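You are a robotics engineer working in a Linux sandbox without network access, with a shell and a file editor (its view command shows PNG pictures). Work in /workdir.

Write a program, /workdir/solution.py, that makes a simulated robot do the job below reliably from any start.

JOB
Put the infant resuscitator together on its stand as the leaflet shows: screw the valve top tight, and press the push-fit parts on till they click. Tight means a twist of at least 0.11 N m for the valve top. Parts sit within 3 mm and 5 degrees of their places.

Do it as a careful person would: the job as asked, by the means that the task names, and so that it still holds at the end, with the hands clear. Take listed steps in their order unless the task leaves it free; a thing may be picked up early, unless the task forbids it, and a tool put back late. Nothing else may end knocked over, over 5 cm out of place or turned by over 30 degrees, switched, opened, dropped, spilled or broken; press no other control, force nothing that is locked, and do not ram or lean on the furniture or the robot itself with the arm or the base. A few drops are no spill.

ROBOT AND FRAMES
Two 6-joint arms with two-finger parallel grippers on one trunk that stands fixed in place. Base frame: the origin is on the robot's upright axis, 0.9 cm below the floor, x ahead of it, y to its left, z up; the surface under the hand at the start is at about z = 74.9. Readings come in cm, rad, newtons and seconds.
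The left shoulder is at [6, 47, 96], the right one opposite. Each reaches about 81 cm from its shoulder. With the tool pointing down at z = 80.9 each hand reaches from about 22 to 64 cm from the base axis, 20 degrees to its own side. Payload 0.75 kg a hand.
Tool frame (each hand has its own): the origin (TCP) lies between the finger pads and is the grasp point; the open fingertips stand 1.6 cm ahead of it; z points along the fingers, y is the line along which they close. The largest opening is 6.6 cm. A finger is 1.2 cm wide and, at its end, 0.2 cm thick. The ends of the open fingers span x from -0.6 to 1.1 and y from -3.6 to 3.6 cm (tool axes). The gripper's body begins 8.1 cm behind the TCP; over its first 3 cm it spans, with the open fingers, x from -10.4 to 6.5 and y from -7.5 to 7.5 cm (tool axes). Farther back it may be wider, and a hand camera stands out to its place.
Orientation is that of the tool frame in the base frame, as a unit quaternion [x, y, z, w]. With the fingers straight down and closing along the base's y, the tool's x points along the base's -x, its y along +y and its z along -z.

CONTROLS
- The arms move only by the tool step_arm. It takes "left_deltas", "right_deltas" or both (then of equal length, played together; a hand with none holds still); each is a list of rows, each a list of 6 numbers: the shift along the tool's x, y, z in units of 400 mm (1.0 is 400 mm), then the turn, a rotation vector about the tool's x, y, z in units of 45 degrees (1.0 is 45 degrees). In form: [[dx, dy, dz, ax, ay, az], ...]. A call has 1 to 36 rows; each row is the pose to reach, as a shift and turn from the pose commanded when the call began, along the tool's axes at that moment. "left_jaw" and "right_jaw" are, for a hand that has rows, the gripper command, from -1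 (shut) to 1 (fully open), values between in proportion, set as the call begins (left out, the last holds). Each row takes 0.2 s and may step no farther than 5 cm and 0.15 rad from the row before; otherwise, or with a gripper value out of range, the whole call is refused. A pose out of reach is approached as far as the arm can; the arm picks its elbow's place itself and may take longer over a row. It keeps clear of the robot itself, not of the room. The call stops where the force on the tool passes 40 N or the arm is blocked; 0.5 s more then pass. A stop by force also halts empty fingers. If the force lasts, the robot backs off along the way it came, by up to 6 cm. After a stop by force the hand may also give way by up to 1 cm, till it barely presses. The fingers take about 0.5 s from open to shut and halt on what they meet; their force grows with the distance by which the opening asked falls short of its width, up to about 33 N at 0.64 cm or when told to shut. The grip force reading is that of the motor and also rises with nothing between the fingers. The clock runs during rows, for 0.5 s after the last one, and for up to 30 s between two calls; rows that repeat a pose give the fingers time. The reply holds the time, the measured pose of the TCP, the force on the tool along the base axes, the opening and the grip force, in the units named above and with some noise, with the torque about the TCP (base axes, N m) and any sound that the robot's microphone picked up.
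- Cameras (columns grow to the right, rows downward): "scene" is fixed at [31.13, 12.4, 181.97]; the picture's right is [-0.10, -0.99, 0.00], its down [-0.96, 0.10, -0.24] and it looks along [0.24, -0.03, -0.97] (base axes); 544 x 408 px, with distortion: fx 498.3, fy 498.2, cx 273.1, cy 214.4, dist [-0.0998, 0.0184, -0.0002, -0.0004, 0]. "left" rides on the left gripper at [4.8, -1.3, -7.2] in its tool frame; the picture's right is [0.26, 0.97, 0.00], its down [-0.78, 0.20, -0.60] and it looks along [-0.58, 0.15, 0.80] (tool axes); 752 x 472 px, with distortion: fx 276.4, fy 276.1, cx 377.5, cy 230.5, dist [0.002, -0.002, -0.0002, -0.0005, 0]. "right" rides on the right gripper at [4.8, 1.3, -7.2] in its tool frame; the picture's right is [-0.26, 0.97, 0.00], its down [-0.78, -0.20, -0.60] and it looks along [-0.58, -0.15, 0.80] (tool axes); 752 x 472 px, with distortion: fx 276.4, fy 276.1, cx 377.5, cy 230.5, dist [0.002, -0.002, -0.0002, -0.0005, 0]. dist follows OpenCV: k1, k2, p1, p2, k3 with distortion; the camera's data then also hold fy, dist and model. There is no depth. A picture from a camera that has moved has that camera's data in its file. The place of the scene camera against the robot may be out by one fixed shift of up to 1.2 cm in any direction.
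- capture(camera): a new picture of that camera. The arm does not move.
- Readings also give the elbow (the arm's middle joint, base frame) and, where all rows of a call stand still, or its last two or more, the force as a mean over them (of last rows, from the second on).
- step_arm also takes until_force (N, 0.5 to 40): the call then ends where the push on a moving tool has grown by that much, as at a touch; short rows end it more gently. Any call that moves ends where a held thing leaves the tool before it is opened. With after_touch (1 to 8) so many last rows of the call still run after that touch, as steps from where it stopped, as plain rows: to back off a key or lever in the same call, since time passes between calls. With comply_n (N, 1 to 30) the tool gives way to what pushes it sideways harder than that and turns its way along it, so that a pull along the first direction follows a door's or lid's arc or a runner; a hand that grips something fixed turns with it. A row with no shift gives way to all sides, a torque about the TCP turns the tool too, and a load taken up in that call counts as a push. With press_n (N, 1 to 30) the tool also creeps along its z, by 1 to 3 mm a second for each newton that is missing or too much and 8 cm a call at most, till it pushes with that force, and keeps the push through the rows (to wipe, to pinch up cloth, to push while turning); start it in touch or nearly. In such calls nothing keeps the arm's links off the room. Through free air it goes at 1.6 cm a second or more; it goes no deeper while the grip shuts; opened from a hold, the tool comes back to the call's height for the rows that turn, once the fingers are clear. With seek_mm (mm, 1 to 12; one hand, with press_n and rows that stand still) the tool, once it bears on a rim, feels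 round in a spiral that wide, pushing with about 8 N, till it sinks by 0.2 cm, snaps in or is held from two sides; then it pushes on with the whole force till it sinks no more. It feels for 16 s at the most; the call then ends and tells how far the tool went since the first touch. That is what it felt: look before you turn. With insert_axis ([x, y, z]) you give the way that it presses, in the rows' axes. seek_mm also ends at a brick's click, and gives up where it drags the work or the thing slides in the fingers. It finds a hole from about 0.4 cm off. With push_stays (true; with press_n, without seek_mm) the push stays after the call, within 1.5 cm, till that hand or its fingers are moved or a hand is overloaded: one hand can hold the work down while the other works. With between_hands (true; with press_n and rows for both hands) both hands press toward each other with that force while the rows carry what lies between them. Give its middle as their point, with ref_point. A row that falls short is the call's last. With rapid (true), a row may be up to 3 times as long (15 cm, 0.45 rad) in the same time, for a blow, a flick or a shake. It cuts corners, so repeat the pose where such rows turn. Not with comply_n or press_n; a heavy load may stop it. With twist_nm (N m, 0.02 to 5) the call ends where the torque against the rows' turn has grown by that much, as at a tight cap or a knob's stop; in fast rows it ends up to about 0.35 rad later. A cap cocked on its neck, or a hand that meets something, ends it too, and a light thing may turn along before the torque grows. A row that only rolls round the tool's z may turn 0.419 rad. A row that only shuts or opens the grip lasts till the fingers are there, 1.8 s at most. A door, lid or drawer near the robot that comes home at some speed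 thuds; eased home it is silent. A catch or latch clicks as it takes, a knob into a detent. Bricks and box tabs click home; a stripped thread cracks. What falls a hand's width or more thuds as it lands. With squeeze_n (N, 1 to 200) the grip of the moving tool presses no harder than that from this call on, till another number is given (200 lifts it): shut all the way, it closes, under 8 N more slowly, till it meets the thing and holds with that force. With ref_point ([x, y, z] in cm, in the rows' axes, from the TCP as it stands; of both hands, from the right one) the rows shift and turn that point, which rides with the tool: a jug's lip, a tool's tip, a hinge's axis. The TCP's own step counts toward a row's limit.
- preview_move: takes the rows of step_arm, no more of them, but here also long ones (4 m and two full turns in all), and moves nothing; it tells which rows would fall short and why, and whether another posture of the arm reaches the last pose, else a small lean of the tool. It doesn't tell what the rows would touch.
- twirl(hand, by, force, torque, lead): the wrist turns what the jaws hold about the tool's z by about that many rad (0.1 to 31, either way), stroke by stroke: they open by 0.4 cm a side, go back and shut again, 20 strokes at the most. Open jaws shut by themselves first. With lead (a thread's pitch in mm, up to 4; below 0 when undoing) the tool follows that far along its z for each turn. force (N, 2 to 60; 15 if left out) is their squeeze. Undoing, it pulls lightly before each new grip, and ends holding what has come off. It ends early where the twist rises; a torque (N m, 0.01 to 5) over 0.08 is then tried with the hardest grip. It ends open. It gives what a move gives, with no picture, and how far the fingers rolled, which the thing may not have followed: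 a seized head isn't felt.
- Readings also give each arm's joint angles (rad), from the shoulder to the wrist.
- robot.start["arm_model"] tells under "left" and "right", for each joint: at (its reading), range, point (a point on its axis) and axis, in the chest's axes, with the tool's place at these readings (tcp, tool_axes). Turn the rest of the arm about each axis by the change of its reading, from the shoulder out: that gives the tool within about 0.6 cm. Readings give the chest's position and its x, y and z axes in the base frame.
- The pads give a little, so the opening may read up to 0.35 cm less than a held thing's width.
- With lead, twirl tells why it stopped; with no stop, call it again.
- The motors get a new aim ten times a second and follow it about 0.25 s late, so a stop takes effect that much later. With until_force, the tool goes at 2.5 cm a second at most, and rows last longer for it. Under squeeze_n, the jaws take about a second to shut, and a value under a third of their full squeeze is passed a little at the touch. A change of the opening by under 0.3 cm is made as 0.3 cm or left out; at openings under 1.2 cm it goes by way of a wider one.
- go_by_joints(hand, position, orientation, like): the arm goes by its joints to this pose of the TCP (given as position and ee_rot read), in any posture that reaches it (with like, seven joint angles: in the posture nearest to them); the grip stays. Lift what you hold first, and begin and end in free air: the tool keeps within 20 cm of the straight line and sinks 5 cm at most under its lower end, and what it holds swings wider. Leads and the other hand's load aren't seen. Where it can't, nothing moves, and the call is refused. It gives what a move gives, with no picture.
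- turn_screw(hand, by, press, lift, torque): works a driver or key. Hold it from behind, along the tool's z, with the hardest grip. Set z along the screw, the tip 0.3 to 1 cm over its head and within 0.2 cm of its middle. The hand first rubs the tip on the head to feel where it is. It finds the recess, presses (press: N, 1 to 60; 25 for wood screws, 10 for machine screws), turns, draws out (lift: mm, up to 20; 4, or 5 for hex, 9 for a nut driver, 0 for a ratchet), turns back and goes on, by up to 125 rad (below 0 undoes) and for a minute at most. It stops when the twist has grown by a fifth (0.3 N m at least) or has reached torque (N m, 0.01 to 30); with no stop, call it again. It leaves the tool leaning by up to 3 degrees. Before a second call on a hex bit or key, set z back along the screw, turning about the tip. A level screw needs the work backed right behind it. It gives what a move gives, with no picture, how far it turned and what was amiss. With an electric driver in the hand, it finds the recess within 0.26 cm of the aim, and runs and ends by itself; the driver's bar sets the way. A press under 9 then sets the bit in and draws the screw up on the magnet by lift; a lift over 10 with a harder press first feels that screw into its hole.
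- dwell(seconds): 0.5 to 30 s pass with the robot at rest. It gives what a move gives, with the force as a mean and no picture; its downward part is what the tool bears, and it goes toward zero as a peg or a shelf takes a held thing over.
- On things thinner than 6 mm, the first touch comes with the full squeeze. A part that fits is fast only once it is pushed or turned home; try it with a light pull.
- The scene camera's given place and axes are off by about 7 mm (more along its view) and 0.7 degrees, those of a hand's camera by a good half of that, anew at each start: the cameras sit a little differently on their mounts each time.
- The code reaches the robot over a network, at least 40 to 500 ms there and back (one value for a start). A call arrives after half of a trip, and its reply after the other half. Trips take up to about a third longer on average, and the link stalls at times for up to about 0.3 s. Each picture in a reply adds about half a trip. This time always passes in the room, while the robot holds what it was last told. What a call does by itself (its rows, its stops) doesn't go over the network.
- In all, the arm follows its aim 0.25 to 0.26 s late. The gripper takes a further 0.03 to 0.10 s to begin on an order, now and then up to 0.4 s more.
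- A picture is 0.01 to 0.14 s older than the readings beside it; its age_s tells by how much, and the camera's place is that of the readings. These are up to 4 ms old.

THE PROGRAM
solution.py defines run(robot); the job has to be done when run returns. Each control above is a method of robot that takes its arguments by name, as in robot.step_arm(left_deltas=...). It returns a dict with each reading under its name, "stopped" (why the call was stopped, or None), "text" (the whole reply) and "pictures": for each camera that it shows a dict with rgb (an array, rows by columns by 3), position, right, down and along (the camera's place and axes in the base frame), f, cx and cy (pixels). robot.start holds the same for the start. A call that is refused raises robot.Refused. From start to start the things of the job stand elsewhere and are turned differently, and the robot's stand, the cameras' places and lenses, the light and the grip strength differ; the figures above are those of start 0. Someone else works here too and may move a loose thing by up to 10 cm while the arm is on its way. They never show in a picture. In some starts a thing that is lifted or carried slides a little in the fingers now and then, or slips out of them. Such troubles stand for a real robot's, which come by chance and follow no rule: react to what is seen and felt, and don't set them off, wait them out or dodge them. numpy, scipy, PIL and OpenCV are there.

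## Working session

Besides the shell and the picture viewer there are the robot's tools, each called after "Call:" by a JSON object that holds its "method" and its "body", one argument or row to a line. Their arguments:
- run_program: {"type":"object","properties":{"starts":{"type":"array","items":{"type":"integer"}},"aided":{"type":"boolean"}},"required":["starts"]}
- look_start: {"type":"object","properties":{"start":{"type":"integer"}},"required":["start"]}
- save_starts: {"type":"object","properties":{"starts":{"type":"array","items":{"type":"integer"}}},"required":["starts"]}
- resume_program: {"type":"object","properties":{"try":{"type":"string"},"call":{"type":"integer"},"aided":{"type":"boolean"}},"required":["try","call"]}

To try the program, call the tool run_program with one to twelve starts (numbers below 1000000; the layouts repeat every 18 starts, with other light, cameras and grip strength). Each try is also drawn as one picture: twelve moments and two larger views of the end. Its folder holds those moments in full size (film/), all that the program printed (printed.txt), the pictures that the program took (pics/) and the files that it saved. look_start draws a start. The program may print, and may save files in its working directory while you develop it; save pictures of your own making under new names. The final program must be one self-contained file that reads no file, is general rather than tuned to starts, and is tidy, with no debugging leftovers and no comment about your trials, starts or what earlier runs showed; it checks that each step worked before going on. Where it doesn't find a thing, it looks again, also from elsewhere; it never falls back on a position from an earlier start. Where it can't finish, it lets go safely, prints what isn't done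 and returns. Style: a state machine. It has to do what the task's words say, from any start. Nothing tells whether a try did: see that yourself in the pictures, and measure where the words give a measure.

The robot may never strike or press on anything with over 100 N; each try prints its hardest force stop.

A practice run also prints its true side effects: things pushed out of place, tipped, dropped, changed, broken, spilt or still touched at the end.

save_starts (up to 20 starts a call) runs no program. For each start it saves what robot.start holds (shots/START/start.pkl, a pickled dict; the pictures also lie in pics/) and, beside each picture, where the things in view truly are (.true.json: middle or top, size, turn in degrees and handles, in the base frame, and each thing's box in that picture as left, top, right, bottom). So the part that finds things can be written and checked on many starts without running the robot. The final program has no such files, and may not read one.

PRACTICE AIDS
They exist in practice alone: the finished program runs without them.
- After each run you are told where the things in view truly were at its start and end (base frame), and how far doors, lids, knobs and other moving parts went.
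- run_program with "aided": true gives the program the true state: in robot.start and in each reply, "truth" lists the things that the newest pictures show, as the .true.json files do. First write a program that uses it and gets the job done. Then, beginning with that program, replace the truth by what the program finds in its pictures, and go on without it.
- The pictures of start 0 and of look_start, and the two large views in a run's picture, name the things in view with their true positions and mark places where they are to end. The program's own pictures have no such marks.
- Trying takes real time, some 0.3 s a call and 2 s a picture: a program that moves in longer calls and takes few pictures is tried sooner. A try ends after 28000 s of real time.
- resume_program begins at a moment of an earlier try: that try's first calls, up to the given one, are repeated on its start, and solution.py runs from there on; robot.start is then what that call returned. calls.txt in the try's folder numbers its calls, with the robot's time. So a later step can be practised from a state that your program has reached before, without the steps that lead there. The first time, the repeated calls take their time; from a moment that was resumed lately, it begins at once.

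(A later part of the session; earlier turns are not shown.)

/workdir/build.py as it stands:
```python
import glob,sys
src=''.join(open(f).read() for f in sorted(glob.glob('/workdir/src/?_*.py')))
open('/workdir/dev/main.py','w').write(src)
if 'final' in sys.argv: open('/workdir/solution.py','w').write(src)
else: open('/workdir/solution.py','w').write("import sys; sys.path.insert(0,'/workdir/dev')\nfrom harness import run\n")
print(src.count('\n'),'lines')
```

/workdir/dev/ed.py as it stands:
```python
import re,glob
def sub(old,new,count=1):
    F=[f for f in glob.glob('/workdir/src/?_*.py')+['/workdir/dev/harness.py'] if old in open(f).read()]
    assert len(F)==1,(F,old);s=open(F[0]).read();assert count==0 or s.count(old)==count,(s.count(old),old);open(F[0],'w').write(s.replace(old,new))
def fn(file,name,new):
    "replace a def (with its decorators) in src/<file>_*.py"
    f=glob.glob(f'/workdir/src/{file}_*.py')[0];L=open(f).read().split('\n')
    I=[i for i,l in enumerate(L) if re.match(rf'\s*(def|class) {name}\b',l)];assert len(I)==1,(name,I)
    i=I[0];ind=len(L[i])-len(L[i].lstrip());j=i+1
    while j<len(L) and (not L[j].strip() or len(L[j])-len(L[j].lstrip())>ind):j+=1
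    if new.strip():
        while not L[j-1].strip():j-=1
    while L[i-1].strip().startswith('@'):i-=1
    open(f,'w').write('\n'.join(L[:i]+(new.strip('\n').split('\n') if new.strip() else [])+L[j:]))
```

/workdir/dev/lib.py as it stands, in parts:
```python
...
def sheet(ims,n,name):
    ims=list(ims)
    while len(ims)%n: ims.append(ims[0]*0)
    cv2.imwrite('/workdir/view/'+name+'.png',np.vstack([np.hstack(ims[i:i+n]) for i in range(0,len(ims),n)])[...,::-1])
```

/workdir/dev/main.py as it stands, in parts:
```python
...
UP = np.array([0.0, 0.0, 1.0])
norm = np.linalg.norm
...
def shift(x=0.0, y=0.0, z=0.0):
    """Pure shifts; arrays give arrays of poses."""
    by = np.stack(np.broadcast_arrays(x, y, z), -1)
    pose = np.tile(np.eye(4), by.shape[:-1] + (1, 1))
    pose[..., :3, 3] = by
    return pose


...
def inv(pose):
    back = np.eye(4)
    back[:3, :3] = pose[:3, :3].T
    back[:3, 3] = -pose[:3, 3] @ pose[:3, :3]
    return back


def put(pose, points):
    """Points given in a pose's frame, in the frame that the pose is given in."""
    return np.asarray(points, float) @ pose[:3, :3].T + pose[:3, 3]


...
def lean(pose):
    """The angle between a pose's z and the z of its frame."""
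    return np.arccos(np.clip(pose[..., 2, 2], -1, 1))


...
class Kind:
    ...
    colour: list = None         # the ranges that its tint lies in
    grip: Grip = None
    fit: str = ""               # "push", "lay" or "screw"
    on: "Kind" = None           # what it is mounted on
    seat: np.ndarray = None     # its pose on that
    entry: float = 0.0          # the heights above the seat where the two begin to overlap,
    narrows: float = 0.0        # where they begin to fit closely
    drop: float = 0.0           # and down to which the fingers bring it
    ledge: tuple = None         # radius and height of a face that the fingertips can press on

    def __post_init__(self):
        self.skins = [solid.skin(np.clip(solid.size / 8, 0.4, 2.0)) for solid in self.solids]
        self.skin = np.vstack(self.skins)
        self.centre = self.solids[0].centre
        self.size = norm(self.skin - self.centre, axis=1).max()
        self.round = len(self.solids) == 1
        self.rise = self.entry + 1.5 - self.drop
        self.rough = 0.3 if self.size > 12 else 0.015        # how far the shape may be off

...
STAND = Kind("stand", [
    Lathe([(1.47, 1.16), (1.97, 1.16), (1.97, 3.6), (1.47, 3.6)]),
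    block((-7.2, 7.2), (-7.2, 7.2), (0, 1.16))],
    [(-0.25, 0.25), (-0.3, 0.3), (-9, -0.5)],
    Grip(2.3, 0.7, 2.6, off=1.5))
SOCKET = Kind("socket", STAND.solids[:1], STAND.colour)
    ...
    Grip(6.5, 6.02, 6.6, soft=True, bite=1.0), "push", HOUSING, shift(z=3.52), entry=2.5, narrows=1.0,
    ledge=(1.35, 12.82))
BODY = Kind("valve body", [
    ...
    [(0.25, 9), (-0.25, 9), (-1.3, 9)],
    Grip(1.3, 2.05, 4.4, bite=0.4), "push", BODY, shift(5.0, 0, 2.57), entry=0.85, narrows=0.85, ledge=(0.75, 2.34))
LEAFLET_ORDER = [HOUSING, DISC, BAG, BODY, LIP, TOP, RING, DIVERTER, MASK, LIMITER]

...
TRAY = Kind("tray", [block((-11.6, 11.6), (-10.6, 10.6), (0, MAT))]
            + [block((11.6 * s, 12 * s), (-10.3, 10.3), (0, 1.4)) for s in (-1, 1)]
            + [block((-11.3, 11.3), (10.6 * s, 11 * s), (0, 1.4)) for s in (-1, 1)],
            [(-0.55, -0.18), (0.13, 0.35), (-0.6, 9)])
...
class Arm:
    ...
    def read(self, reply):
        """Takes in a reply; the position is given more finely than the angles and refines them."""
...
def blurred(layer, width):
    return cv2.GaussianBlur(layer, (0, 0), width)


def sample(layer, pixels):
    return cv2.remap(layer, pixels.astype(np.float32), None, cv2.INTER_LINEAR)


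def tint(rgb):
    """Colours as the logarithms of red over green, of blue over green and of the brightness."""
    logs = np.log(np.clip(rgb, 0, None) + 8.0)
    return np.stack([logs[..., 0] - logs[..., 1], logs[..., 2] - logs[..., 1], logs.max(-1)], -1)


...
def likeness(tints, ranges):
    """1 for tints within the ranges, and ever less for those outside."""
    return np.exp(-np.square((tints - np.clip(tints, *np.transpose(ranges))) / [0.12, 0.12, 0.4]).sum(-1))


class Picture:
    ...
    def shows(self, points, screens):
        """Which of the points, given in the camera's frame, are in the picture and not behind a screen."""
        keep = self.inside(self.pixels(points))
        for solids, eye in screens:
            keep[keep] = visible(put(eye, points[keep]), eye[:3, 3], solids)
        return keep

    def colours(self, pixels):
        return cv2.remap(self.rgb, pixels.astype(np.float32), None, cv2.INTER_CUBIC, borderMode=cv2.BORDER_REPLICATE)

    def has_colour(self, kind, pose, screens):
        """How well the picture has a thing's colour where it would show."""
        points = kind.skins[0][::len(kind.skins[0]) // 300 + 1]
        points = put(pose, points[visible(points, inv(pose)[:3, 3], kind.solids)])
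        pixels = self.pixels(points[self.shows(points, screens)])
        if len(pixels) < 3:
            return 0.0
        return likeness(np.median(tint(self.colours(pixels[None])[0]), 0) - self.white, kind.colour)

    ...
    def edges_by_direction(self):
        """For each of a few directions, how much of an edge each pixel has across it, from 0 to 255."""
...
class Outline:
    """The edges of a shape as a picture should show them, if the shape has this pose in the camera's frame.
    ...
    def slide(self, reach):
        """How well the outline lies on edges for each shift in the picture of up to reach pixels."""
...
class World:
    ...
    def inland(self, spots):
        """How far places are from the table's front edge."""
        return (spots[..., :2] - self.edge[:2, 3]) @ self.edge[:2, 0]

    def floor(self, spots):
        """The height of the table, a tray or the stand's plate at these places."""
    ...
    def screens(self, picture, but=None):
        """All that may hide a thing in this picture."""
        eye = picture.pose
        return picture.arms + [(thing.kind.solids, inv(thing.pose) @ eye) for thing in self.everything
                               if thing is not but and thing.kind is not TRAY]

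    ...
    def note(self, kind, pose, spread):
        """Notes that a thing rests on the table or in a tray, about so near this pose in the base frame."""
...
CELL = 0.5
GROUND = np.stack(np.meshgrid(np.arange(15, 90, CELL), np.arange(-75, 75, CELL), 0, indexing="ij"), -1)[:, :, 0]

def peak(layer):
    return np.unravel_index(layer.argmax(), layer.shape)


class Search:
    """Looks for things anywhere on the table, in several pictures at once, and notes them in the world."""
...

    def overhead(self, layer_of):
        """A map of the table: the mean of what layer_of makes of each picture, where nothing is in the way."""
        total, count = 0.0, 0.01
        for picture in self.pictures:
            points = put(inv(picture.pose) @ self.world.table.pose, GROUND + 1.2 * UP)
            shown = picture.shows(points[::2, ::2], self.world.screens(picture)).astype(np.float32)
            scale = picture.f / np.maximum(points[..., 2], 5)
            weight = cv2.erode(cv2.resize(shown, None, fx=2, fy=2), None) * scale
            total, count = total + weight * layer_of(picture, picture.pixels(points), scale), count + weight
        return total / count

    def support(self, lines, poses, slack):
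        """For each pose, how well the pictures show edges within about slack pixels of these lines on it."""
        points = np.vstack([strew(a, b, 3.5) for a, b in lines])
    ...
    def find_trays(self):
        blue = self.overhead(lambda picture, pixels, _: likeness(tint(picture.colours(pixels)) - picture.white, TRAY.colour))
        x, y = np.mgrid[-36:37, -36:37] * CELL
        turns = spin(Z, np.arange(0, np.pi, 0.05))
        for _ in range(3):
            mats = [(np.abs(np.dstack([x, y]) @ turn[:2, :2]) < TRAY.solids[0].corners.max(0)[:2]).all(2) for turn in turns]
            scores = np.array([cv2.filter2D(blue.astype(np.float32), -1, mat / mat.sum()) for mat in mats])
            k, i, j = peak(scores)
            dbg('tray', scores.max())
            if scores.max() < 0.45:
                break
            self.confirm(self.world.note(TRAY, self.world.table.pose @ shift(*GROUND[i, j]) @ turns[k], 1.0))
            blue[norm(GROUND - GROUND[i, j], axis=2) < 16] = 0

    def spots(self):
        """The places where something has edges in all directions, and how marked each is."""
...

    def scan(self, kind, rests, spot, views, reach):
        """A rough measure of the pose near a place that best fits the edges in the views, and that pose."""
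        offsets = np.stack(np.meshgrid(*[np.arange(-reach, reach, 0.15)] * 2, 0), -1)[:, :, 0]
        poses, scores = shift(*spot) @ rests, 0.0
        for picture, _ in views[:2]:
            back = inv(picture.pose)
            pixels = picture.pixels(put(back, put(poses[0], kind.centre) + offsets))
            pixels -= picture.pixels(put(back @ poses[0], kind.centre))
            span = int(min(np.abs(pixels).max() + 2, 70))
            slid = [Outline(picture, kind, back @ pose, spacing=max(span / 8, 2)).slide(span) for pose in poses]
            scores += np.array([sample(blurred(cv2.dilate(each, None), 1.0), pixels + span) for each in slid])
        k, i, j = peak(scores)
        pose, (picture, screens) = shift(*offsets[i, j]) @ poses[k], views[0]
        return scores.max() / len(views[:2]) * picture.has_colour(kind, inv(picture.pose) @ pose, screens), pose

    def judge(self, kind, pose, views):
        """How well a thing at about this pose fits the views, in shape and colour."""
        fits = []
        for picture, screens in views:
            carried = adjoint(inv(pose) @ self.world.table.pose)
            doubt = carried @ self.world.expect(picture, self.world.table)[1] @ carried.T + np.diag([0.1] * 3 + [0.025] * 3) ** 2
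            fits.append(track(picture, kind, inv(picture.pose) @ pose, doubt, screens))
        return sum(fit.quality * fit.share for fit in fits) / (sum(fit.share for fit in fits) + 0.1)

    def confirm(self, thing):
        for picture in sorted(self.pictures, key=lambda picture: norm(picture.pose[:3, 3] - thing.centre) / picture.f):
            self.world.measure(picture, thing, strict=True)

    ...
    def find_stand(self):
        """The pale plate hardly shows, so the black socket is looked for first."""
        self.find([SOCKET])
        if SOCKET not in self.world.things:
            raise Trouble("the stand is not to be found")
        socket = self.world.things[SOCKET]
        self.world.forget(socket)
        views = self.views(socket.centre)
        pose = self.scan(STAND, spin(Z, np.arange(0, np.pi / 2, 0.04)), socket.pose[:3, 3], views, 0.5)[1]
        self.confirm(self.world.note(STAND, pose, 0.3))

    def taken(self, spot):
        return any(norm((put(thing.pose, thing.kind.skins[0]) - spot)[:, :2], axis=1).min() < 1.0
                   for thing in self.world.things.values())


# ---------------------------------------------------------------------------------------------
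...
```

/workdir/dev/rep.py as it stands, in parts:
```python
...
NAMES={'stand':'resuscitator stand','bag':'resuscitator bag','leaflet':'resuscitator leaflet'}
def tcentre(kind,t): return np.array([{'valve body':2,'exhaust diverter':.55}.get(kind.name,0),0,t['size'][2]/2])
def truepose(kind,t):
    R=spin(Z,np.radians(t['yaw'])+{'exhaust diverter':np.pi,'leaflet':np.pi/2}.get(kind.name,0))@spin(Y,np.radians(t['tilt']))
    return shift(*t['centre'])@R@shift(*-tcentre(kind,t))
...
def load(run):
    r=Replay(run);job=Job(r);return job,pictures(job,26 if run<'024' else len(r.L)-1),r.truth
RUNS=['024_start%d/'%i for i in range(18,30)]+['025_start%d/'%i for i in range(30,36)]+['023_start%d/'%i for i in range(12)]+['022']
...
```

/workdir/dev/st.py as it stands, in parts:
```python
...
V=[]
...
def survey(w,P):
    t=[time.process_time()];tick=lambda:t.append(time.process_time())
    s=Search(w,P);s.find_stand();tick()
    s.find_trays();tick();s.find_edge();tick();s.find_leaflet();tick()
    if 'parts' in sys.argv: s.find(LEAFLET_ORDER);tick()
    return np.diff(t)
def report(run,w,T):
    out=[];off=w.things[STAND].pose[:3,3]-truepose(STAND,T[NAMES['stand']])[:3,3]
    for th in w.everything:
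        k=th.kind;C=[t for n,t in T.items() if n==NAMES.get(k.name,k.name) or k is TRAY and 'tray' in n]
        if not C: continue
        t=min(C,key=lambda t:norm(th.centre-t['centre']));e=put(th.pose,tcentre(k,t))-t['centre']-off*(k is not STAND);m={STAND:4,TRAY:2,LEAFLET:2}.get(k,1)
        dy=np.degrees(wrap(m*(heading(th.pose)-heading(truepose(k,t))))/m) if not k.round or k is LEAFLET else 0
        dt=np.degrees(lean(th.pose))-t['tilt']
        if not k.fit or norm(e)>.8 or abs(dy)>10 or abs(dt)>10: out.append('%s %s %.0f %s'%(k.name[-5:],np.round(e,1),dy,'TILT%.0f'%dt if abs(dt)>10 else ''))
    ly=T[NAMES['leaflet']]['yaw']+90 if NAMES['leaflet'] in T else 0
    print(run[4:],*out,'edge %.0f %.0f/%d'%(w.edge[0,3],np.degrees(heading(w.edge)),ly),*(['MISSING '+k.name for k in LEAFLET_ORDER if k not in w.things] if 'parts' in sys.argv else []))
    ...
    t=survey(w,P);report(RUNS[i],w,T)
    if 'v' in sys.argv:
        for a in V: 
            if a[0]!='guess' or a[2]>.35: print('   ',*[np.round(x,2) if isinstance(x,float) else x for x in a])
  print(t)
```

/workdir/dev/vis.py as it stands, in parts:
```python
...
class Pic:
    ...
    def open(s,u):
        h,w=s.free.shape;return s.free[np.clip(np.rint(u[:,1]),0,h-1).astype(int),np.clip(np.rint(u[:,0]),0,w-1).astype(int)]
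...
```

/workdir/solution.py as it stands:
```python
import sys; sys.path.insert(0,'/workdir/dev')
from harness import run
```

View /workdir/view/a.png

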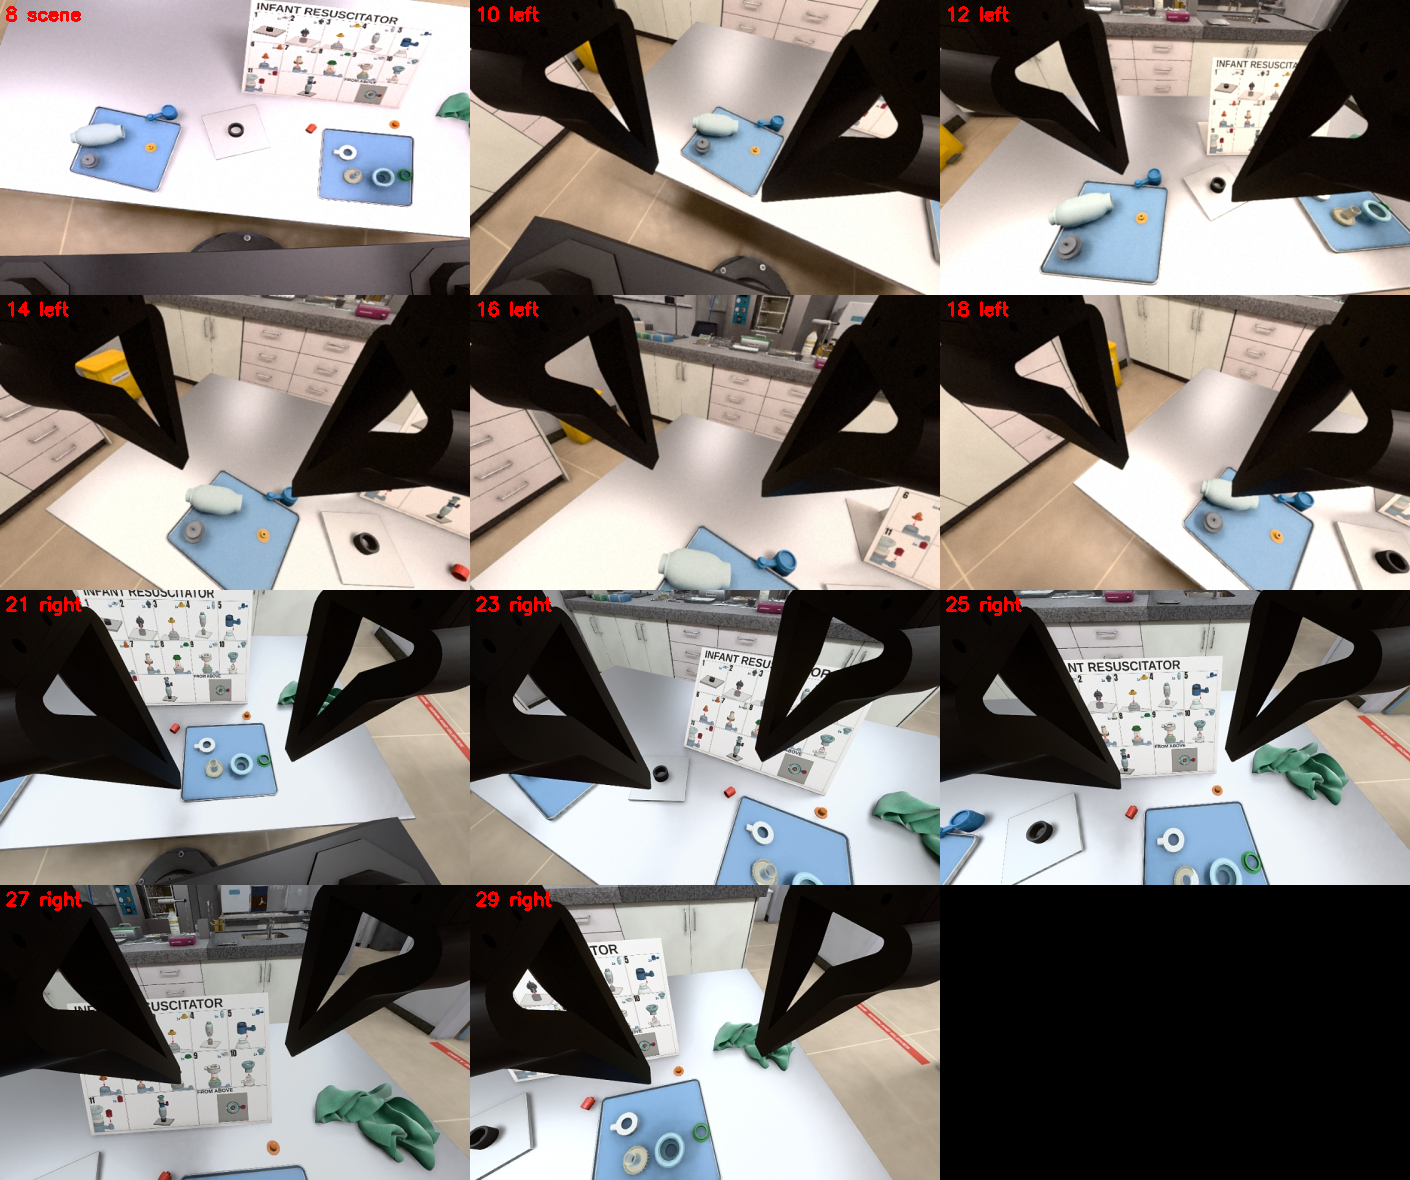

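```bash
cd /workdir/dev && python - <<'E'
from ed import *
fn('g','scan','''
    def scan(self, kind, rests, spot, views, reach):
        """The pose near a place that best fits the edges in the views, after a rough measure of that."""
        offsets = square(reach, 0.15)
        poses, scores = shift(*spot) @ rests, 0.0
        for picture, _ in views:
            back = inv(picture.pose)
            pixels = picture.pixels(put(back, put(poses[0], kind.centre) + offsets))
            pixels -= picture.pixels(put(back @ poses[0], kind.centre))
            span = int(min(np.abs(pixels).max() + 2, 70))
            slid = [Outline(picture, kind, back @ pose, spacing=max(span / 10, 2)).slide(span) for pose in poses]
            scores += np.array([sample(blurred(cv2.dilate(each, None), 1.0), pixels + span) for each in slid])
        k, i, j = peak(scores)
        return scores.max() / len(views), shift(*offsets[i, j]) @ poses[k]
''')
sub('''def peak(layer):''','''def square(reach, step):
    """A level grid of points round the origin."""
    return np.stack(np.meshgrid(*[np.arange(-reach, reach + step / 2, step)] * 2, 0), -1)[:, :, 0]


def peak(layer):''')
fn('g','find','''
    def find(self, kinds, sure=0.45):
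        """Notes those of the kinds that are found: the surest first, and upright ones before others."""
        places, guesses, found = [], [], []
        for spot, mark in self.spots():
            views = self.views(spot)
            if views:
                patch = spot + UP + square(2.5, 0.25)
                tints = np.array([tint(picture.colours(picture.pixels(put(inv(picture.pose), patch)))) - picture.white
                                  for picture, _ in views])
                places.append((spot, views, {kind: np.sqrt(mark) * min((likeness(tints, kind.colour) ** 4).mean(), 0.25)
                                             for kind in kinds}))
        for faces, most, needed in ((slice(1), 12, max(sure, 0.65)), (slice(1, None), 6, sure)):
            places = [place for place in places if not self.taken(place[0])]
            for kind in [kind for kind in kinds if kind not in self.world.things]:
                ranked = sorted(places, key=lambda place: -place[2][kind])
                dbg('places', kind, [(place[0], place[2][kind]) for place in ranked])
                for rank, (spot, views, odds) in enumerate(ranked[:most]):
                    for rests in kind.rests[faces] if odds[kind] > 0.1 * ranked[0][2][kind] else []:
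                        rough, pose = self.scan(kind, rests, spot, views, kind.size + 0.5)
                        guesses.append((self.judge(kind, pose, views), kind, pose))
                        dbg('guess', kind, guesses[-1][0], pose, rank, odds[kind], rough)
            for quality, kind, pose in sorted(guesses, key=lambda guess: -guess[0]):
                if quality > needed and kind not in self.world.things and not self.taken(put(pose, kind.centre)):
                    found.append(self.world.note(kind, pose, 3.0 if kind is SOCKET else 0.4))
        for thing in found:
            self.confirm(thing)
''')
sub("np.diag([0.1] * 3 + [0.025] * 3) ** 2","np.diag([0.2] * 3 + [0.04] * 3) ** 2")
s=open('st.py').read()
s=s.replace("""    if 'v' in sys.argv:
        for a in V: 
            if a[0]!='guess' or a[2]>.35: print('   ',*[np.round(x,2) if isinstance(x,float) else x for x in a])
  print(t)""","""    off=w.things[STAND].pose[:3,3]-truepose(STAND,T[NAMES['stand']])[:3,3];R=[]
    for a in V:
        if a[0]=='guess':
            _,k,q,pose,rank,odds,rough=a;t_=T[NAMES.get(k.name,k.name) if k is not SOCKET else NAMES['stand']]
            e=norm((put(pose,tcentre(k,t_))-t_['centre']-off)[:2]);dt=abs(np.degrees(lean(pose))-t_['tilt'])
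            near=min((n for n in T if 'tray' not in n and 'centre' in T[n]),key=lambda n:norm((put(pose,k.centre)-off-T[n]['centre'])[:2]))
            R.append(dict(run=i,kind=k.name,q=q,rank=rank,odds=odds,rough=rough,e=e,dt=dt,tilt=np.degrees(lean(pose)),near=near,nd=norm((put(pose,k.centre)-off-T[near]['centre'])[:2]),pose=pose))
    pickle.dump(R,open('/tmp/g%02d.pkl'%i,'wb'));print('    cpu',t,flush=True)""")
open('st.py','w').write(s)
E
cd .. && python build.py && cd dev && export OMP_NUM_THREADS=1 OPENBLAS_NUM_THREADS=1 && (timeout 570 python st.py 'range(0,18,2)' parts > /tmp/a.txt 2>&1 & timeout 570 python st.py 'range(1,18,2)' parts > /tmp/b.txt 2>&1; wait); cat /tmp/a.txt /tmp/b.txt
```

```text
2092 lines
start18/ stand [ 0.4 -0.3 -0. ] -0  e top [-0.6  1.1 -0.1] 0 TILT180 tray [-0.2 -0.3  0. ] -0  tray [0.  0.1 0. ] 0  edge 30 3/0 MISSING bag
    cpu [ 3.3   1.98  0.75  2.75 42.15]
start20/ stand [ 1.1 -0.2 -0.7] -0   body [ 0.3  0.4 -0.7] -0  bag [ 0.1  0.9 -0.2] 0  tray [-0. -0.  0.] 0  tray [-0.3  0.5  0. ] -0  aflet [ 0.1 -0.6  0.1] -1  edge 28 -13/-12
    cpu [ 3.45  2.12  0.77  2.81 35.92]
start22/ stand [-0.1  0.3  0.3] -0  tray [ 0.   0.1 -0. ] 0  tray [-0.  0. -0.] -0  edge 28 11/0 MISSING pressure limiter
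    cpu [ 3.23  2.44  0.73  2.62 55.15]
start24/ stand [ 0.4 -0.1  0.3] -0  tray [ 0.3 -0.1  0. ] -0  tray [0.  0.1 0. ] -1  aflet [ 0.6 -0.6  0.1] -1  edge 33 -15/-23
    cpu [ 3.53  2.64  0.76  2.73 35.09]
start26/ stand [ 0.7 -0.5 -0.6] 0  tray [-0.2 -0.3 -0. ] -0  tray [0.  0.3 0. ] 0  aflet [ 0.9 -0.1 -0. ] -0  edge 30 -2/-1
    cpu [ 3.27  2.21  0.76  2.68 38.89]
start28/ stand [ 0.5 -0.3 -0.8] -0  tray [-0.   0.4  0. ] -0  tray [-0.2 -0.2  0. ] 0  aflet [ 0.5 -0.5 -0. ] -1  edge 25 -5/-13
    cpu [ 3.47  2.04  0.72  2.6  36.68]
start30/ stand [ 0.2 -0.6 -0. ] 0  tray [ 0.1 -0.1  0. ] -0  tray [-0.3 -0.2  0. ] -1  edge 29 13/0
    cpu [ 3.46  2.54  0.73  2.62 37.15]
start32/ stand [-0.1 -0.2 -0.2] -0  e top [-1.1  1.3 -0.1] 0 TILT180 miter [-0.2 -0.   0.2] 0 TILT56 tray [-0.1  0.1  0. ] -1  tray [-0.1  0.1  0. ] -1  aflet [ 0.6 -0.8 -0. ] -1  edge 25 -1/-6
    cpu [ 3.59  2.21  0.69  2.57 33.4 ]
start34/ stand [-0.4  0.4 -0.3] 0  tray [-0.2 -0.1 -0. ] 0  tray [-0.1 -0.1 -0. ] 0  aflet [ 0.5 -0.5 -0.1] -1  edge 28 -2/9
    cpu [ 3.12  2.06  0.69  2.48 52.17]
start19/ stand [-0.   0.2 -0.3] -0  tray [ 0.1 -0.1  0. ] 1  tray [-0.   0.2  0. ] 0  aflet [0.8 0.  0.1] -1  edge 26 -5/-1
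    cpu [ 3.33  3.2   0.77  2.77 43.73]
start21/ stand [ 0.5 -0.   0.1] 0  e top [7.1 0.7 0. ] 0  tray [-0.1  0.1 -0. ] 0  tray [0.1 0.1 0. ] 0  aflet [ 0.1 -0.  -0. ] -0  edge 28 -9/-10
    cpu [ 3.74  2.52  0.77  2.78 36.12]
start23/ stand [0.3 0.1 0.2] 1  tray [ 0.1 -0.1 -0. ] 1  tray [-0.4 -0.2 -0. ] 0  aflet [ 0.5  0.4 -0.1] 1  edge 26 -7/-3
    cpu [ 3.62  2.32  0.75  2.7  57.63]
start25/ stand [-0.2  0.1  0.3] 0  tray [ 0.1 -0.1  0. ] -0  tray [-0.  -0.1  0. ] 0  edge 28 14/0
    cpu [ 3.6   2.43  0.74  2.68 35.75]
start27/ stand [0.7 0.3 0. ] 0   disc [-0.7  0.1 -0. ] 0 TILT180 tray [-0.3  0.4  0. ] -0  tray [ 0.1 -0.1 -0. ] 1  aflet [ 0.3  0.1 -0.1] 1  edge 19 0/-6 MISSING pressure limiter
    cpu [ 3.38  2.33  0.73  2.69 51.86]
start29/ stand [ 0.   0.3 -0.6] 1  tray [ 0.1 -0.4  0. ] 0  tray [-0.1  0.2  0. ] -0  edge 31 -3/0
    cpu [ 3.07  2.31  0.73  2.52 62.5 ]
start31/ stand [0.4 0.4 0.2] 1  tray [ 0.2 -0.2  0. ] 1  tray [-0.4 -0.   0. ] 0  aflet [ 0.9  0.  -0. ] 0  edge 35 -5/-11
    cpu [ 3.18  2.14  0.71  2.43 34.57]
start33/ stand [ 0.   0.3 -0.5] -0   ring [-0.3 -0.4 -0.1] 0 TILT180 tray [-0.1 -0.2  0. ] -0  tray [-0.   0.2  0. ] 0  aflet [ 0.7 -0.6 -0. ] -0  edge 29 -4/-17
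    cpu [ 3.24  2.44  0.69  2.53 37.35]
start35/ stand [ 1.1  0.4 -0.7] 1   disc [-0.8  0.2 -0. ] 0  bag [-0.7  0.5 -0. ] 0  tray [ 0.  -0.3 -0. ] 1  tray [-0.7  0.2 -0. ] 1  aflet [ 0.9 -0.8 -0.1] 1  edge 32 -14/-19
    cpu [ 3.34  2.2   0.74  2.5  30.67]
```

```bash
cd /workdir/dev && cat > ga.py <<'E'
import pickle,glob,sys,numpy as np
R=[r for f in sorted(glob.glob('/tmp/g??.pkl')) for r in pickle.load(open(f,'rb'))]
runs=sorted({r['run'] for r in R})
for k in dict.fromkeys(r['kind'] for r in R):
    print(k);L=[[],[],[],[],[]]
    for i in runs:
        G=[r for r in R if r['run']==i and r['kind']==k]
        ok=[r for r in G if r['e']<(4 if k=='socket' else 1.2) and r['dt']<15]
        b=max(ok,key=lambda r:r['q'],default=None);w=max((r for r in G if not any(r is o for o in ok)),key=lambda r:r['q'],default=None)
        L[0].append('%4.2f'%b['q'] if b else '  --');L[1].append('%4d'%min(r['rank'] for r in ok if r['q']>b['q']-.05) if b else '  --');L[2].append('%4.2f'%w['q'] if w else '  --')
        L[3].append((('T%3d'%w['tilt']) if w['near'][-3:]==k[-3:] else w['near'].split()[-1][:4].rjust(4)) if w else '  --')
        L[4].append('%4d'%sum(r['rough']>max(o['rough'] for o in ok) and abs(r['tilt']-b['tilt'])<5 for r in G) if b else '  --')
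    for n,l in zip(['q','rank','wrong','what','rrank'],L):print('  '+n.ljust(6),*l)
E
python ga.py
```

```text
socket
  q      0.86 0.88 0.85 0.85 0.84 0.87 0.85 0.87 0.86 0.85 0.74 0.82 0.86 0.82 0.73 0.87 0.86 0.85
  rank      1    1    1    3    1    1    1    0    1    3    0    0    1    1    1    0    2    2
  wrong  0.39 0.46 0.49 0.47 0.50 0.51 0.49 0.43 0.44 0.49 0.42 0.42 0.55 0.55 0.51 0.49 0.60 0.49
  what   hous hous leaf mask hous mask leaf mask mask hous limi valv hous hous leaf hous leaf hous
  rrank     0    1    0    0    0    0    0    0    0    0    0    0    0    0    0    2    2    1
intake housing
  q      0.71 0.79 0.74 0.66 0.71 0.70 0.75 0.69 0.73 0.70 0.69 0.62 0.75 0.75 0.70 0.74 0.77 0.74
  rank      2    0    1    2    1    2    0    1    0    2    1    1    0    2    4    4    0    0
  wrong  0.43 0.47 0.52 0.50 0.44 0.64 0.42 0.47 0.46 0.46 0.47 0.50 0.46 0.41 0.51 0.51 0.54 0.53
  what    top  top  top  top  top T  0  top  top dive mask  top mask  top mask  top  top  top  top
  rrank     0    0    0    0    0    0    0    0    0    1    0    1    0    0    0    1    0    0
intake disc
  q      0.73 0.80 0.75 0.73 0.72 0.72 0.72 0.71 0.71 0.60 0.82 0.72 0.75 0.68 0.70 0.74 0.79 0.75
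  rank      0    0    0    0    0    0    0    0    0    0    0    0    0    0    0    0    0    0
  wrong    -- 0.10 0.20 0.21 0.10 0.21 0.08   --   -- 0.64   -- 0.07 0.02 0.10 0.08   --   -- 0.15
  what     -- hous T  0  bag  top  bag  bag   --   -- T180   -- limi  top  bag valv   --   -- valv
  rrank     0    0    0    0    0    0    0    0    0    0    0    0    0    1    0    0    0    0
bag
  q        -- 0.61 0.62 0.75 0.70 0.70 0.71 0.79 0.55 0.57 0.64 0.70 0.53 0.82 0.69 0.72 0.70   --
  rank     --    3    3    2    2    8    3    0    4    3    2    1    3    3    2    3    3   --
  wrong  0.36 0.29 0.47 0.45 0.38 0.35 0.33 0.36 0.33 0.35 0.74 0.37 0.31 0.30 0.31 0.29 0.35 0.63
  what   mask mask T180 leaf dive  top mask limi dive mask T 90 T  0 mask mask ring mask towe T 90
  rrank    --    0    1    0    0    0    0    0    0    0    1    0    0    0    0    2    0   --
valve body
  q      0.68 0.67 0.74 0.67 0.64 0.61 0.67 0.67 0.67 0.54 0.74 0.63 0.72 0.70 0.66 0.66 0.64 0.69
  rank      5    3    6    0    3    1    4    1    0    0    1    7    1    0    1    6    0    6
  wrong  0.55 0.46 0.29 0.28 0.47 0.49 0.36 0.27 0.27 0.44 0.28 0.46 0.37 0.33 0.25 0.37 0.51 0.25
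  what   T  0 T  0 disc disc T 20 T173  bag  bag dive T173  bag T173 mask valv valv mask T173 dive
  rrank     0    0    2    0    0    2    1    0    0    1    0    0    0    0    0    1    0    0
lip valve
  q      0.75 0.79 0.82 0.89 0.83 0.78 0.78 0.72 0.82 0.85 0.83 0.79 0.53 0.76 0.84 0.77 0.86 0.82
  rank      0    0    0    0    0    0    0    0    0    0    0    0    0    0    0    0    0    0
  wrong    -- 0.45 0.36 0.44 0.12 0.47   -- 0.18 0.16 0.46 0.32 0.00 0.34 0.10 0.43   -- 0.44 0.25
  what     -- disc disc limi  top limi   -- disc disc limi limi limi T115 body limi   -- disc disc
  rrank     0    0    1    0    0    0    0    0    0    0    0    0    1    0    0    0    0    0
valve top
  q      0.48 0.63 0.71 0.63 0.67 0.64 0.66 0.67 0.59 0.73 0.67 0.66 0.63 0.61 0.59 0.59 0.71 0.68
  rank      1    2    0    1    3    3    1    0    1    1    5    0    1    0    0    1    1    3
  wrong  0.52 0.56 0.37 0.64 0.57 0.57 0.60 0.43 0.58 0.54 0.53 0.39 0.49 0.60 0.67 0.45 0.45 0.50
  what   T180 hous dive dive dive dive dive dive dive dive dive towe hous dive T180 dive dive dive
  rrank     0    0    0    1    0    2    0    0    1    0    0    0    1    0    0    0    0    0
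membrane ring
  q      0.70 0.54 0.71 0.75 0.75 0.75 0.79 0.72 0.77 0.71 0.76 0.75 0.65 0.74 0.67 0.62 0.78 0.79
  rank      0    3    1    2    0    4    1    0    0    3    1    0    0    1    1    0    0    0
  wrong  0.44 0.51 0.45 0.58 0.52 0.43 0.67 0.45 0.62 0.52 0.44 0.49 0.46 0.56 0.55 0.65 0.58 0.46
  what   towe mask towe mask dive towe mask T  0 mask mask towe mask mask mask mask T180 mask towe
  rrank     0    0    0    0    0    0    0    0    0    0    0    0    0    0    0    0    0    0
exhaust diverter
  q      0.73 0.83 0.80 0.82 0.78 0.85 0.83 0.78 0.81 0.86 0.83 0.84 0.70 0.80 0.81 0.70 0.81 0.82
  rank      0    2    3    3    2    1    1    3    2    3    2    2    2    4    5    2    4    2
  wrong  0.48 0.55 0.56 0.60 0.55 0.57 0.65 0.51 0.52 0.58 0.58 0.58 0.49 0.50 0.47 0.56 0.55 0.56
  what   hous hous  top  top hous  top  top  top hous  top  top  top  top  top  top hous  top  top
  rrank     0    0    0    0    0    0    0    0    0    0    0    0    3    0    1    0    0    0
face mask
  q      0.60 0.62 0.75 0.78 0.74 0.65 0.72 0.69 0.65 0.78 0.65 0.67 0.61 0.71 0.75 0.60 0.75 0.77
  rank      0    0    1    0    0    0    0    0    2    0    0    1    0    1    0    0    1    0
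  wrong  0.49 0.46 0.32 0.35 0.37 0.32 0.36 0.33 0.33 0.32 0.51 0.40 0.54 0.37 0.31 0.47 0.35 0.34
  what   T180 T180 hous ring valv dive body hous dive dive T180 disc T180 dive body T180 towe  top
  rrank     0    0    0    0    0    0    0    0    0    0    0    0    0    0    0    0    0    0
pressure limiter
  q      0.75 0.83 0.84 0.84   -- 0.83 0.85 0.74 0.73 0.38 0.58 0.73 0.73 0.75 0.54 0.76 0.76 0.84
  rank      0    0    0    0   --    0    0    0    0    1    0    0    0    0    0    0    0    0
  wrong  0.71 0.72 0.63 0.70 0.27 0.67 0.76 0.68 0.59 0.45 0.52 0.62 0.67 0.68 0.65 0.67 0.75 0.62
  what   T146 T146 T146 T146  top T146 T146 T146 T146 T146 T146 T146 T146 T146 T146 T146 T146 T146
  rrank     0    0    0    0   --    0    0    0    0    0    0    0    1    0    0    0    0    0
```

```bash
cd /workdir/dev && cat > sp.py <<'E'
from st import *
ims=[]
for i,k in eval(sys.argv[1]):
    job,P,T=load(RUNS[i]);w=job.world;survey(w,P);V.clear();s=Search(w,P);s.find([k])
    im=cv2.resize(P[0].rgb.astype(np.uint8),None,fx=1.6,fy=1.6,interpolation=cv2.INTER_CUBIC)
    a=[a for a in V if a[0]=='places'][0]
    for r,(sp,o) in enumerate(a[2]):
        x,y=(P[0].pixels(put(inv(P[0].pose),sp+UP))*1.6).astype(int);cv2.circle(im,(x,y),2,(255,0,255),-1)
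        if r<16:cv2.putText(im,str(r),(x+3,y-3),0,.45,(255,0,0),1,cv2.LINE_AA)
    print(i,k.name,T[NAMES.get(k.name,k.name)]['centre'],np.array([o for _,o in a[2][:16]])*100)
    for a in V:
        if a[0]=='guess' and a[2]>.33:print('  ',round(a[2],2),put(a[3],k.centre),round(np.degrees(lean(a[3]))),a[4],round(a[6],2))
    ims.append(cv2.resize(im,(800,600)))
lib.sheet(ims,2,'a')
E
python sp.py '[(0,BAG),(4,LIMITER),(9,LIMITER),(14,LIMITER)]'
```

```text
0 bag [37.9, 45.5, 78.8] [24.42 23.33 23.05 22.77 21.17 21.09 20.9  20.52 20.32 19.8  18.97 18.56 18.16 17.68 17.48 17.03]
   0.33 [ 59.09 -32.31  81.88] 0 0 0.27
   0.35 [37.74 44.14 81.88] 0 11 0.26
   0.36 [ 59.09 -32.31  81.88] 180 0 0.26
4 pressure limiter [66.3, -29.6, 74.6] [6.69 3.24 2.8  1.95 0.65 0.47 0.3  0.08 0.08 0.05 0.04 0.03 0.03 0.02 0.01 0.01]
   0.45 [ 57.22 -16.78  75.42] 90 1 0.43
9 pressure limiter [44.9, -34.9, 74.5] [20.02  6.99  1.39  1.24  0.8   0.79  0.46  0.44  0.36  0.27  0.26  0.24  0.22  0.15  0.14  0.13]
   0.38 [ 45.92 -35.08  74.27] 90 1 0.64
   0.45 [ 45.47 -34.63  74.62] 146 1 0.62
14 pressure limiter [59.2, -41.3, 75.8] [8.89 6.46 0.02 0.01 0.01 0.01 0.01 0.   0.   0.   0.   0.   0.   0.   0.   0.  ]
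   0.45 [41.32 -8.33 75.56] 0 0 0.47
   0.43 [41.32 -8.18 75.19] 90 0 0.41
   0.36 [41.17 -8.33 75.53] 146 0 0.57
   0.45 [41.02 -8.03 75.56] 180 0 0.5
   0.54 [ 59.42 -41.38  75.19] 90 1 0.48
   0.65 [ 59.27 -41.23  75.53] 146 1 0.5
   0.53 [ 59.27 -41.08  75.56] 180 1 0.38
```

View /workdir/view/a.png

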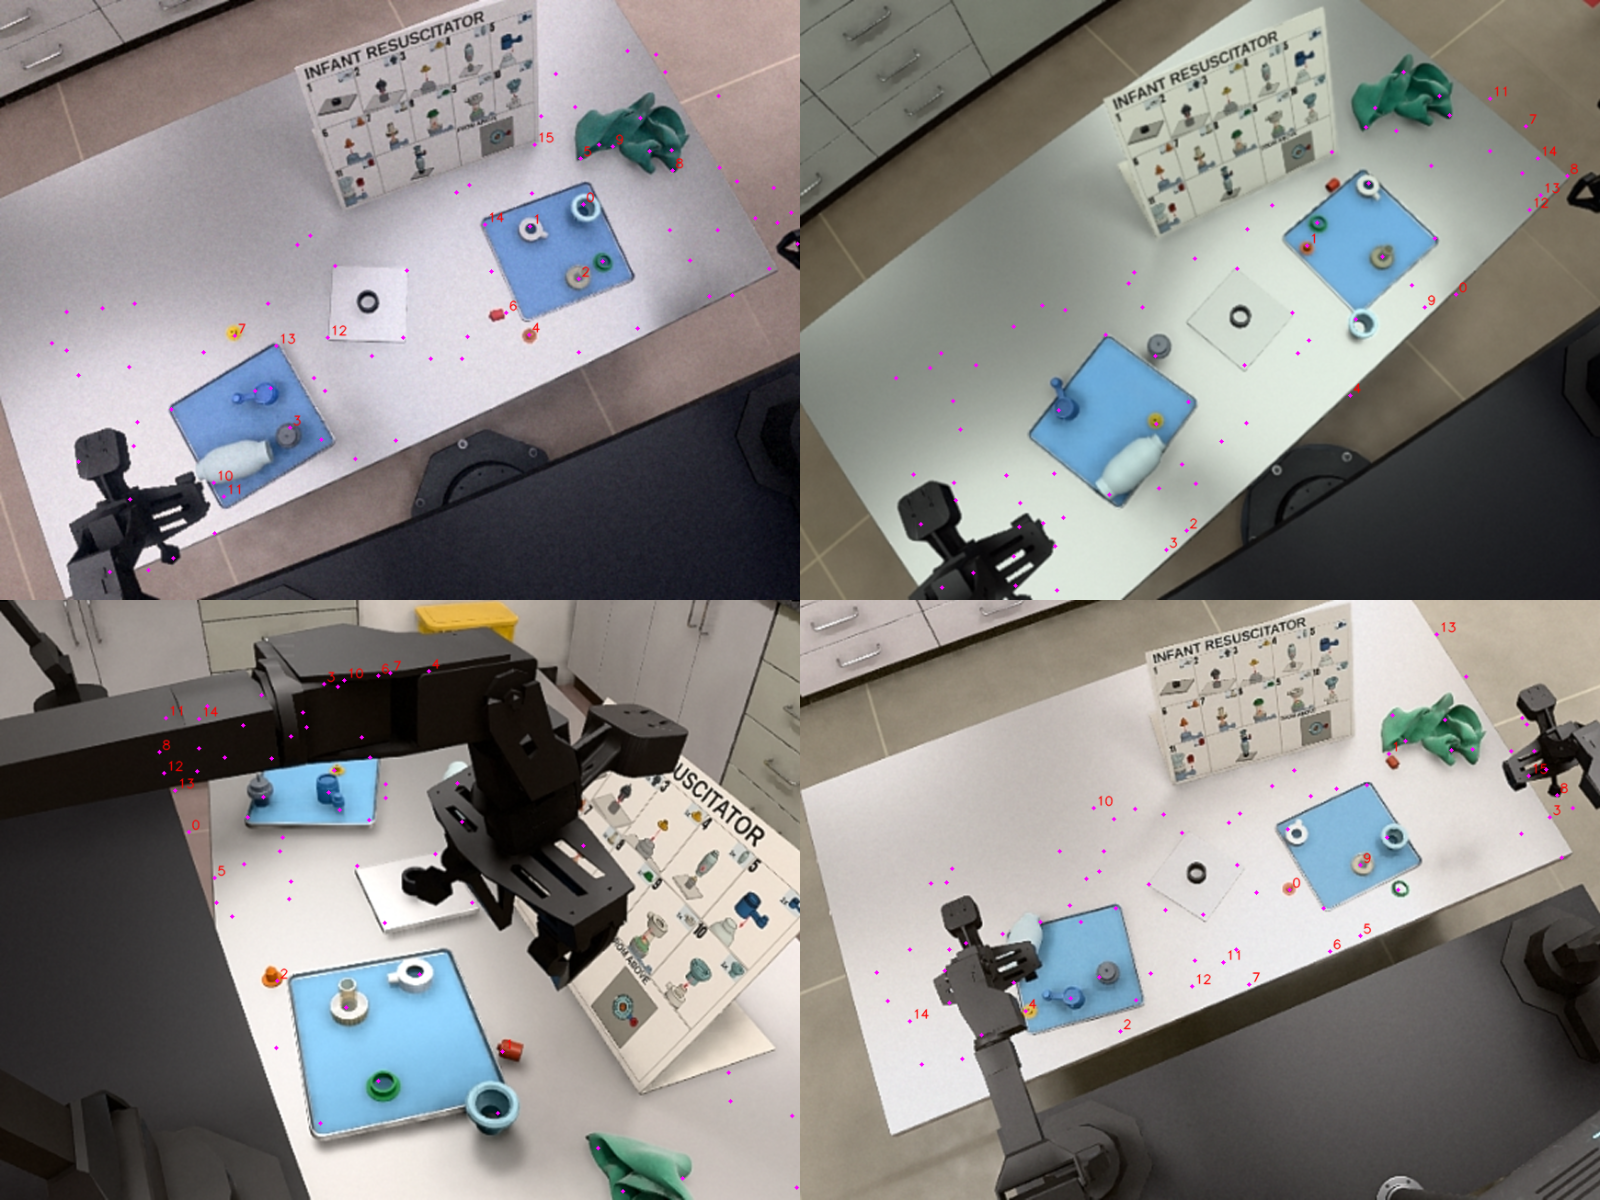

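```bash
cd /workdir/dev && python - <<'E'
from ed import *
fn('g','overhead','''
    def overhead(self, layer_of):
        """A map of the table: the mean of what layer_of makes of each picture, where nothing is in the way."""
        total, count = 0.0, 0.01
        ground = GROUND + (self.world.floor(GROUND)[..., None] + 1) * UP
        for picture in self.pictures:
            points = put(inv(picture.pose), ground)
            shown = picture.shows(points[::2, ::2], self.world.screens(picture)).astype(np.float32)
            scale = picture.f / np.maximum(points[..., 2], 5)
            weight = cv2.erode(cv2.resize(shown, None, fx=2, fy=2), None) * scale
            total, count = total + weight * layer_of(picture, picture.pixels(points), scale), count + weight
        return total / count
''')
fn('g','spots','''
    def spots(self, kinds):
        """For each kind the free places that have its colour and edges across each other, the most marked first."""
        def marks(picture, pixels, scale):
            edges = [sample(blurred(layer, 1.5), pixels) / np.float32(255) for layer in picture.edges_by_direction()]
            tints, layers = picture.tints(pixels), []
            for kind in kinds:
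                spread = np.array([blurred(layer, 0.5 * kind.size / CELL) for layer in edges])
                crossing = np.sqrt(np.multiply(*np.split(spread, 2))).mean(0)
                layers.append(scale * crossing * blurred(likeness(tints, kind.colour) ** 8, 0.3 * kind.size / CELL))
            return np.array(layers)

        for layer in self.overhead(marks) * (self.world.inland(GROUND) > 0):
            peaks = (layer >= cv2.dilate(layer, np.ones((7, 7)))) & (layer > 0.05 * layer.max())
            spots = GROUND[peaks][(-layer[peaks]).argsort()[:30]]
            yield [spot + self.world.floor(spot) * UP for spot in spots if not self.taken(spot)]
''')
fn('g','find','''
    def guesses(self, kind, faces, spots):
        for rank, spot in enumerate(spots):
            views = self.views(spot)
            for rests in faces if views else []:
                rough, pose = self.scan(kind, rests, spot, views, 0.7 * kind.size + 1.2)
                pose = shift(z=self.world.floor(put(pose, kind.centre)) - spot[2]) @ pose
                quality = self.judge(kind, pose, views)
                dbg('guess', kind, quality, pose, rank, 0, rough)
                yield quality, kind, pose

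    def find(self, kinds, sure=0.55):
        """Notes those of the kinds that are found, the surest first; what is not sure is tried on its other faces too."""
        guesses, found = [], []
        for usual, needed in ((True, sure), (False, sure - 0.15)):
            kinds = [kind for kind in kinds if kind not in self.world.things]
            for kind, spots in zip(kinds, self.spots(kinds)):
                dbg('places', kind, [(spot, 0) for spot in spots])
                faces = kind.rests[:kind.faces] if usual else kind.rests[kind.faces:]
                guesses += [(quality - 0.08 * (not usual), *guess) for quality, *guess in self.guesses(kind, faces, spots[:8])]
            for quality, kind, pose in sorted(guesses, key=lambda guess: -guess[0]):
                if quality > needed and kind not in self.world.things and not self.taken(put(pose, kind.centre)):
                    found.append(self.world.note(kind, pose, 3.0 if kind is SOCKET else 0.4))
        for thing in found:
            self.confirm(thing)
''')
fn('g','taken','''
    def taken(self, spot):
        return any(norm((put(thing.pose, [*thing.kind.skins[0], thing.kind.centre]) - spot)[:, :2], axis=1).min() < 1.0
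                   for thing in self.world.things.values())
''')
sub("likeness(tint(picture.colours(pixels)) - picture.white, TRAY.colour)","likeness(picture.tints(pixels), TRAY.colour)")
sub("return likeness(np.median(tint(self.colours(pixels[None])[0]), 0) - self.white, kind.colour)","return likeness(np.median(self.tints(pixels[None])[0], 0), kind.colour)")
sub('''    def has_colour(self''','''    def tints(self, pixels):
        return tint(self.colours(pixels)) - self.white

    def has_colour(self''')
sub('''    ledge: tuple = None         # radius and height of a face that the fingertips can press on
''','''    ledge: tuple = None         # radius and height of a face that the fingertips can press on
    faces: int = 1              # 2 if it lies on its side as readily as it stands
''')
sub("    ledge=(1.35, 12.82))","    ledge=(1.35, 12.82), faces=2)")
sub("entry=0.85, narrows=0.85, ledge=(0.75, 2.34))","entry=0.85, narrows=0.85,\n    ledge=(0.75, 2.34), faces=2)")
sub("self.find([SOCKET])","self.find([SOCKET], 0.78)")
E
cat > all.sh <<'E'
cd /workdir && python build.py && cd dev && export OMP_NUM_THREADS=1 OPENBLAS_NUM_THREADS=1 && rm -f /tmp/g??.pkl
A=${1:-0};B=${2:-18}
(timeout 570 python st.py "range($A,$B,2)" parts > /tmp/a.txt 2>&1 & timeout 570 python st.py "range($A+1,$B,2)" parts > /tmp/b.txt 2>&1; wait); cat /tmp/a.txt /tmp/b.txt | grep -v cpu; grep cpu /tmp/a.txt | tail -2
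E
sed -i "s/if not k.fit or norm(e)>.8 or/if norm(e)>(1.3 if k in (STAND,LEAFLET) else .8) or (not k.fit and abs(dy)>2) or/" st.py
bash all.sh; python ga.py
```

```text
2100 lines
Traceback (most recent call last):
  File "/workdir/dev/st.py", line 26, in <module>
    t=survey(w,P);report(RUNS[i],w,T)
  File "/workdir/dev/st.py", line 6, in survey
    s=Search(w,P);s.find_stand();tick()
                  ~~~~~~~~~~~~^^
  File "/workdir/dev/main.py", line 1524, in find_stand
    raise Trouble("the stand is not to be found")
main.Trouble: the stand is not to be found
Traceback (most recent call last):
  File "/workdir/dev/st.py", line 26, in <module>
    t=survey(w,P);report(RUNS[i],w,T)
  File "/workdir/dev/st.py", line 6, in survey
    s=Search(w,P);s.find_stand();tick()
                  ~~~~~~~~~~~~^^
  File "/workdir/dev/main.py", line 1524, in find_stand
    raise Trouble("the stand is not to be found")
main.Trouble: the stand is not to be found
```

```bash
cd /workdir/dev && cat > t1.py <<'E'
from st import *
for i in range(0,18):
    job,P,T=load(RUNS[i]);w=job.world;s=Search(w,P)
    sp=np.array(list(s.spots([SOCKET]))[0]);d=norm((sp-T[NAMES['stand']]['centre'])[:,:2],axis=1);print(i,len(sp),np.where(d<3)[0],d.min().round(1),sp[:4,:2].ravel())
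E
python t1.py
```

```text
0 30 [27] 1.0 [ 16.  -24.5  25.5   4.   30.  -38.   16.  -67.5]
1 30 [] 3.5 [ 18.5  24.5  60.5  74.5  26.5  33.   20.  -39.5]
2 30 [0] 1.3 [ 52.5 -10.   20.5 -15.   19.  -20.   15.5 -25.5]
3 30 [0] 1.4 [ 52.    0.5  16.5  26.5  22.  -13.5  55.5 -71.5]
4 30 [0] 0.6 [ 51.5   2.   53.   18.5  17.   25.5  18.5 -24.5]
5 30 [0] 1.5 [ 50.  -11.5  19.5  25.   17.5 -40.   21.  -15. ]
6 30 [0] 1.0 [ 58.5 -13.   17.   23.5  21.5 -22.   15.   70.5]
7 30 [9] 1.8 [ 19.5 -21.5  17.   25.   29.5 -39.5  19.5 -12.5]
8 30 [1] 1.4 [18.5 25.5 51.5  2.  38.5 42.5 30.  37.5]
9 30 [2] 1.9 [20.5 27.5 17.5 29.5 48.5 -5.  62.5 22.5]
10 30 [4] 1.1 [ 18.5  23.   15.5 -36.5  22.5  21.   22.5 -14. ]
11 30 [7] 1.0 [ 15.  -22.5  24.5 -39.5  21.5 -33.   19.5 -15. ]
12 30 [1] 1.6 [ 53.5  26.5  42.5  13.   17.5  24.5  17.5 -25.5]
13 30 [1] 2.9 [15.  21.  55.  -4.  48.  27.  19.5 18. ]
14 30 [3] 2.2 [ 40.5  32.5  19.5  25.5  21.  -31.5  53.5   8.5]
15 30 [27] 1.2 [ 16.5  23.5  45.   -3.5  25.5 -39.   26.5 -45. ]
16 30 [] 26.7 [ 61.5  26.   17.   22.5  25.5 -46.5  20.5 -12.5]
17 30 [17 20] 1.2 [ 23.   18.5  18.   22.   15.  -37.5  19.  -19.5]
```

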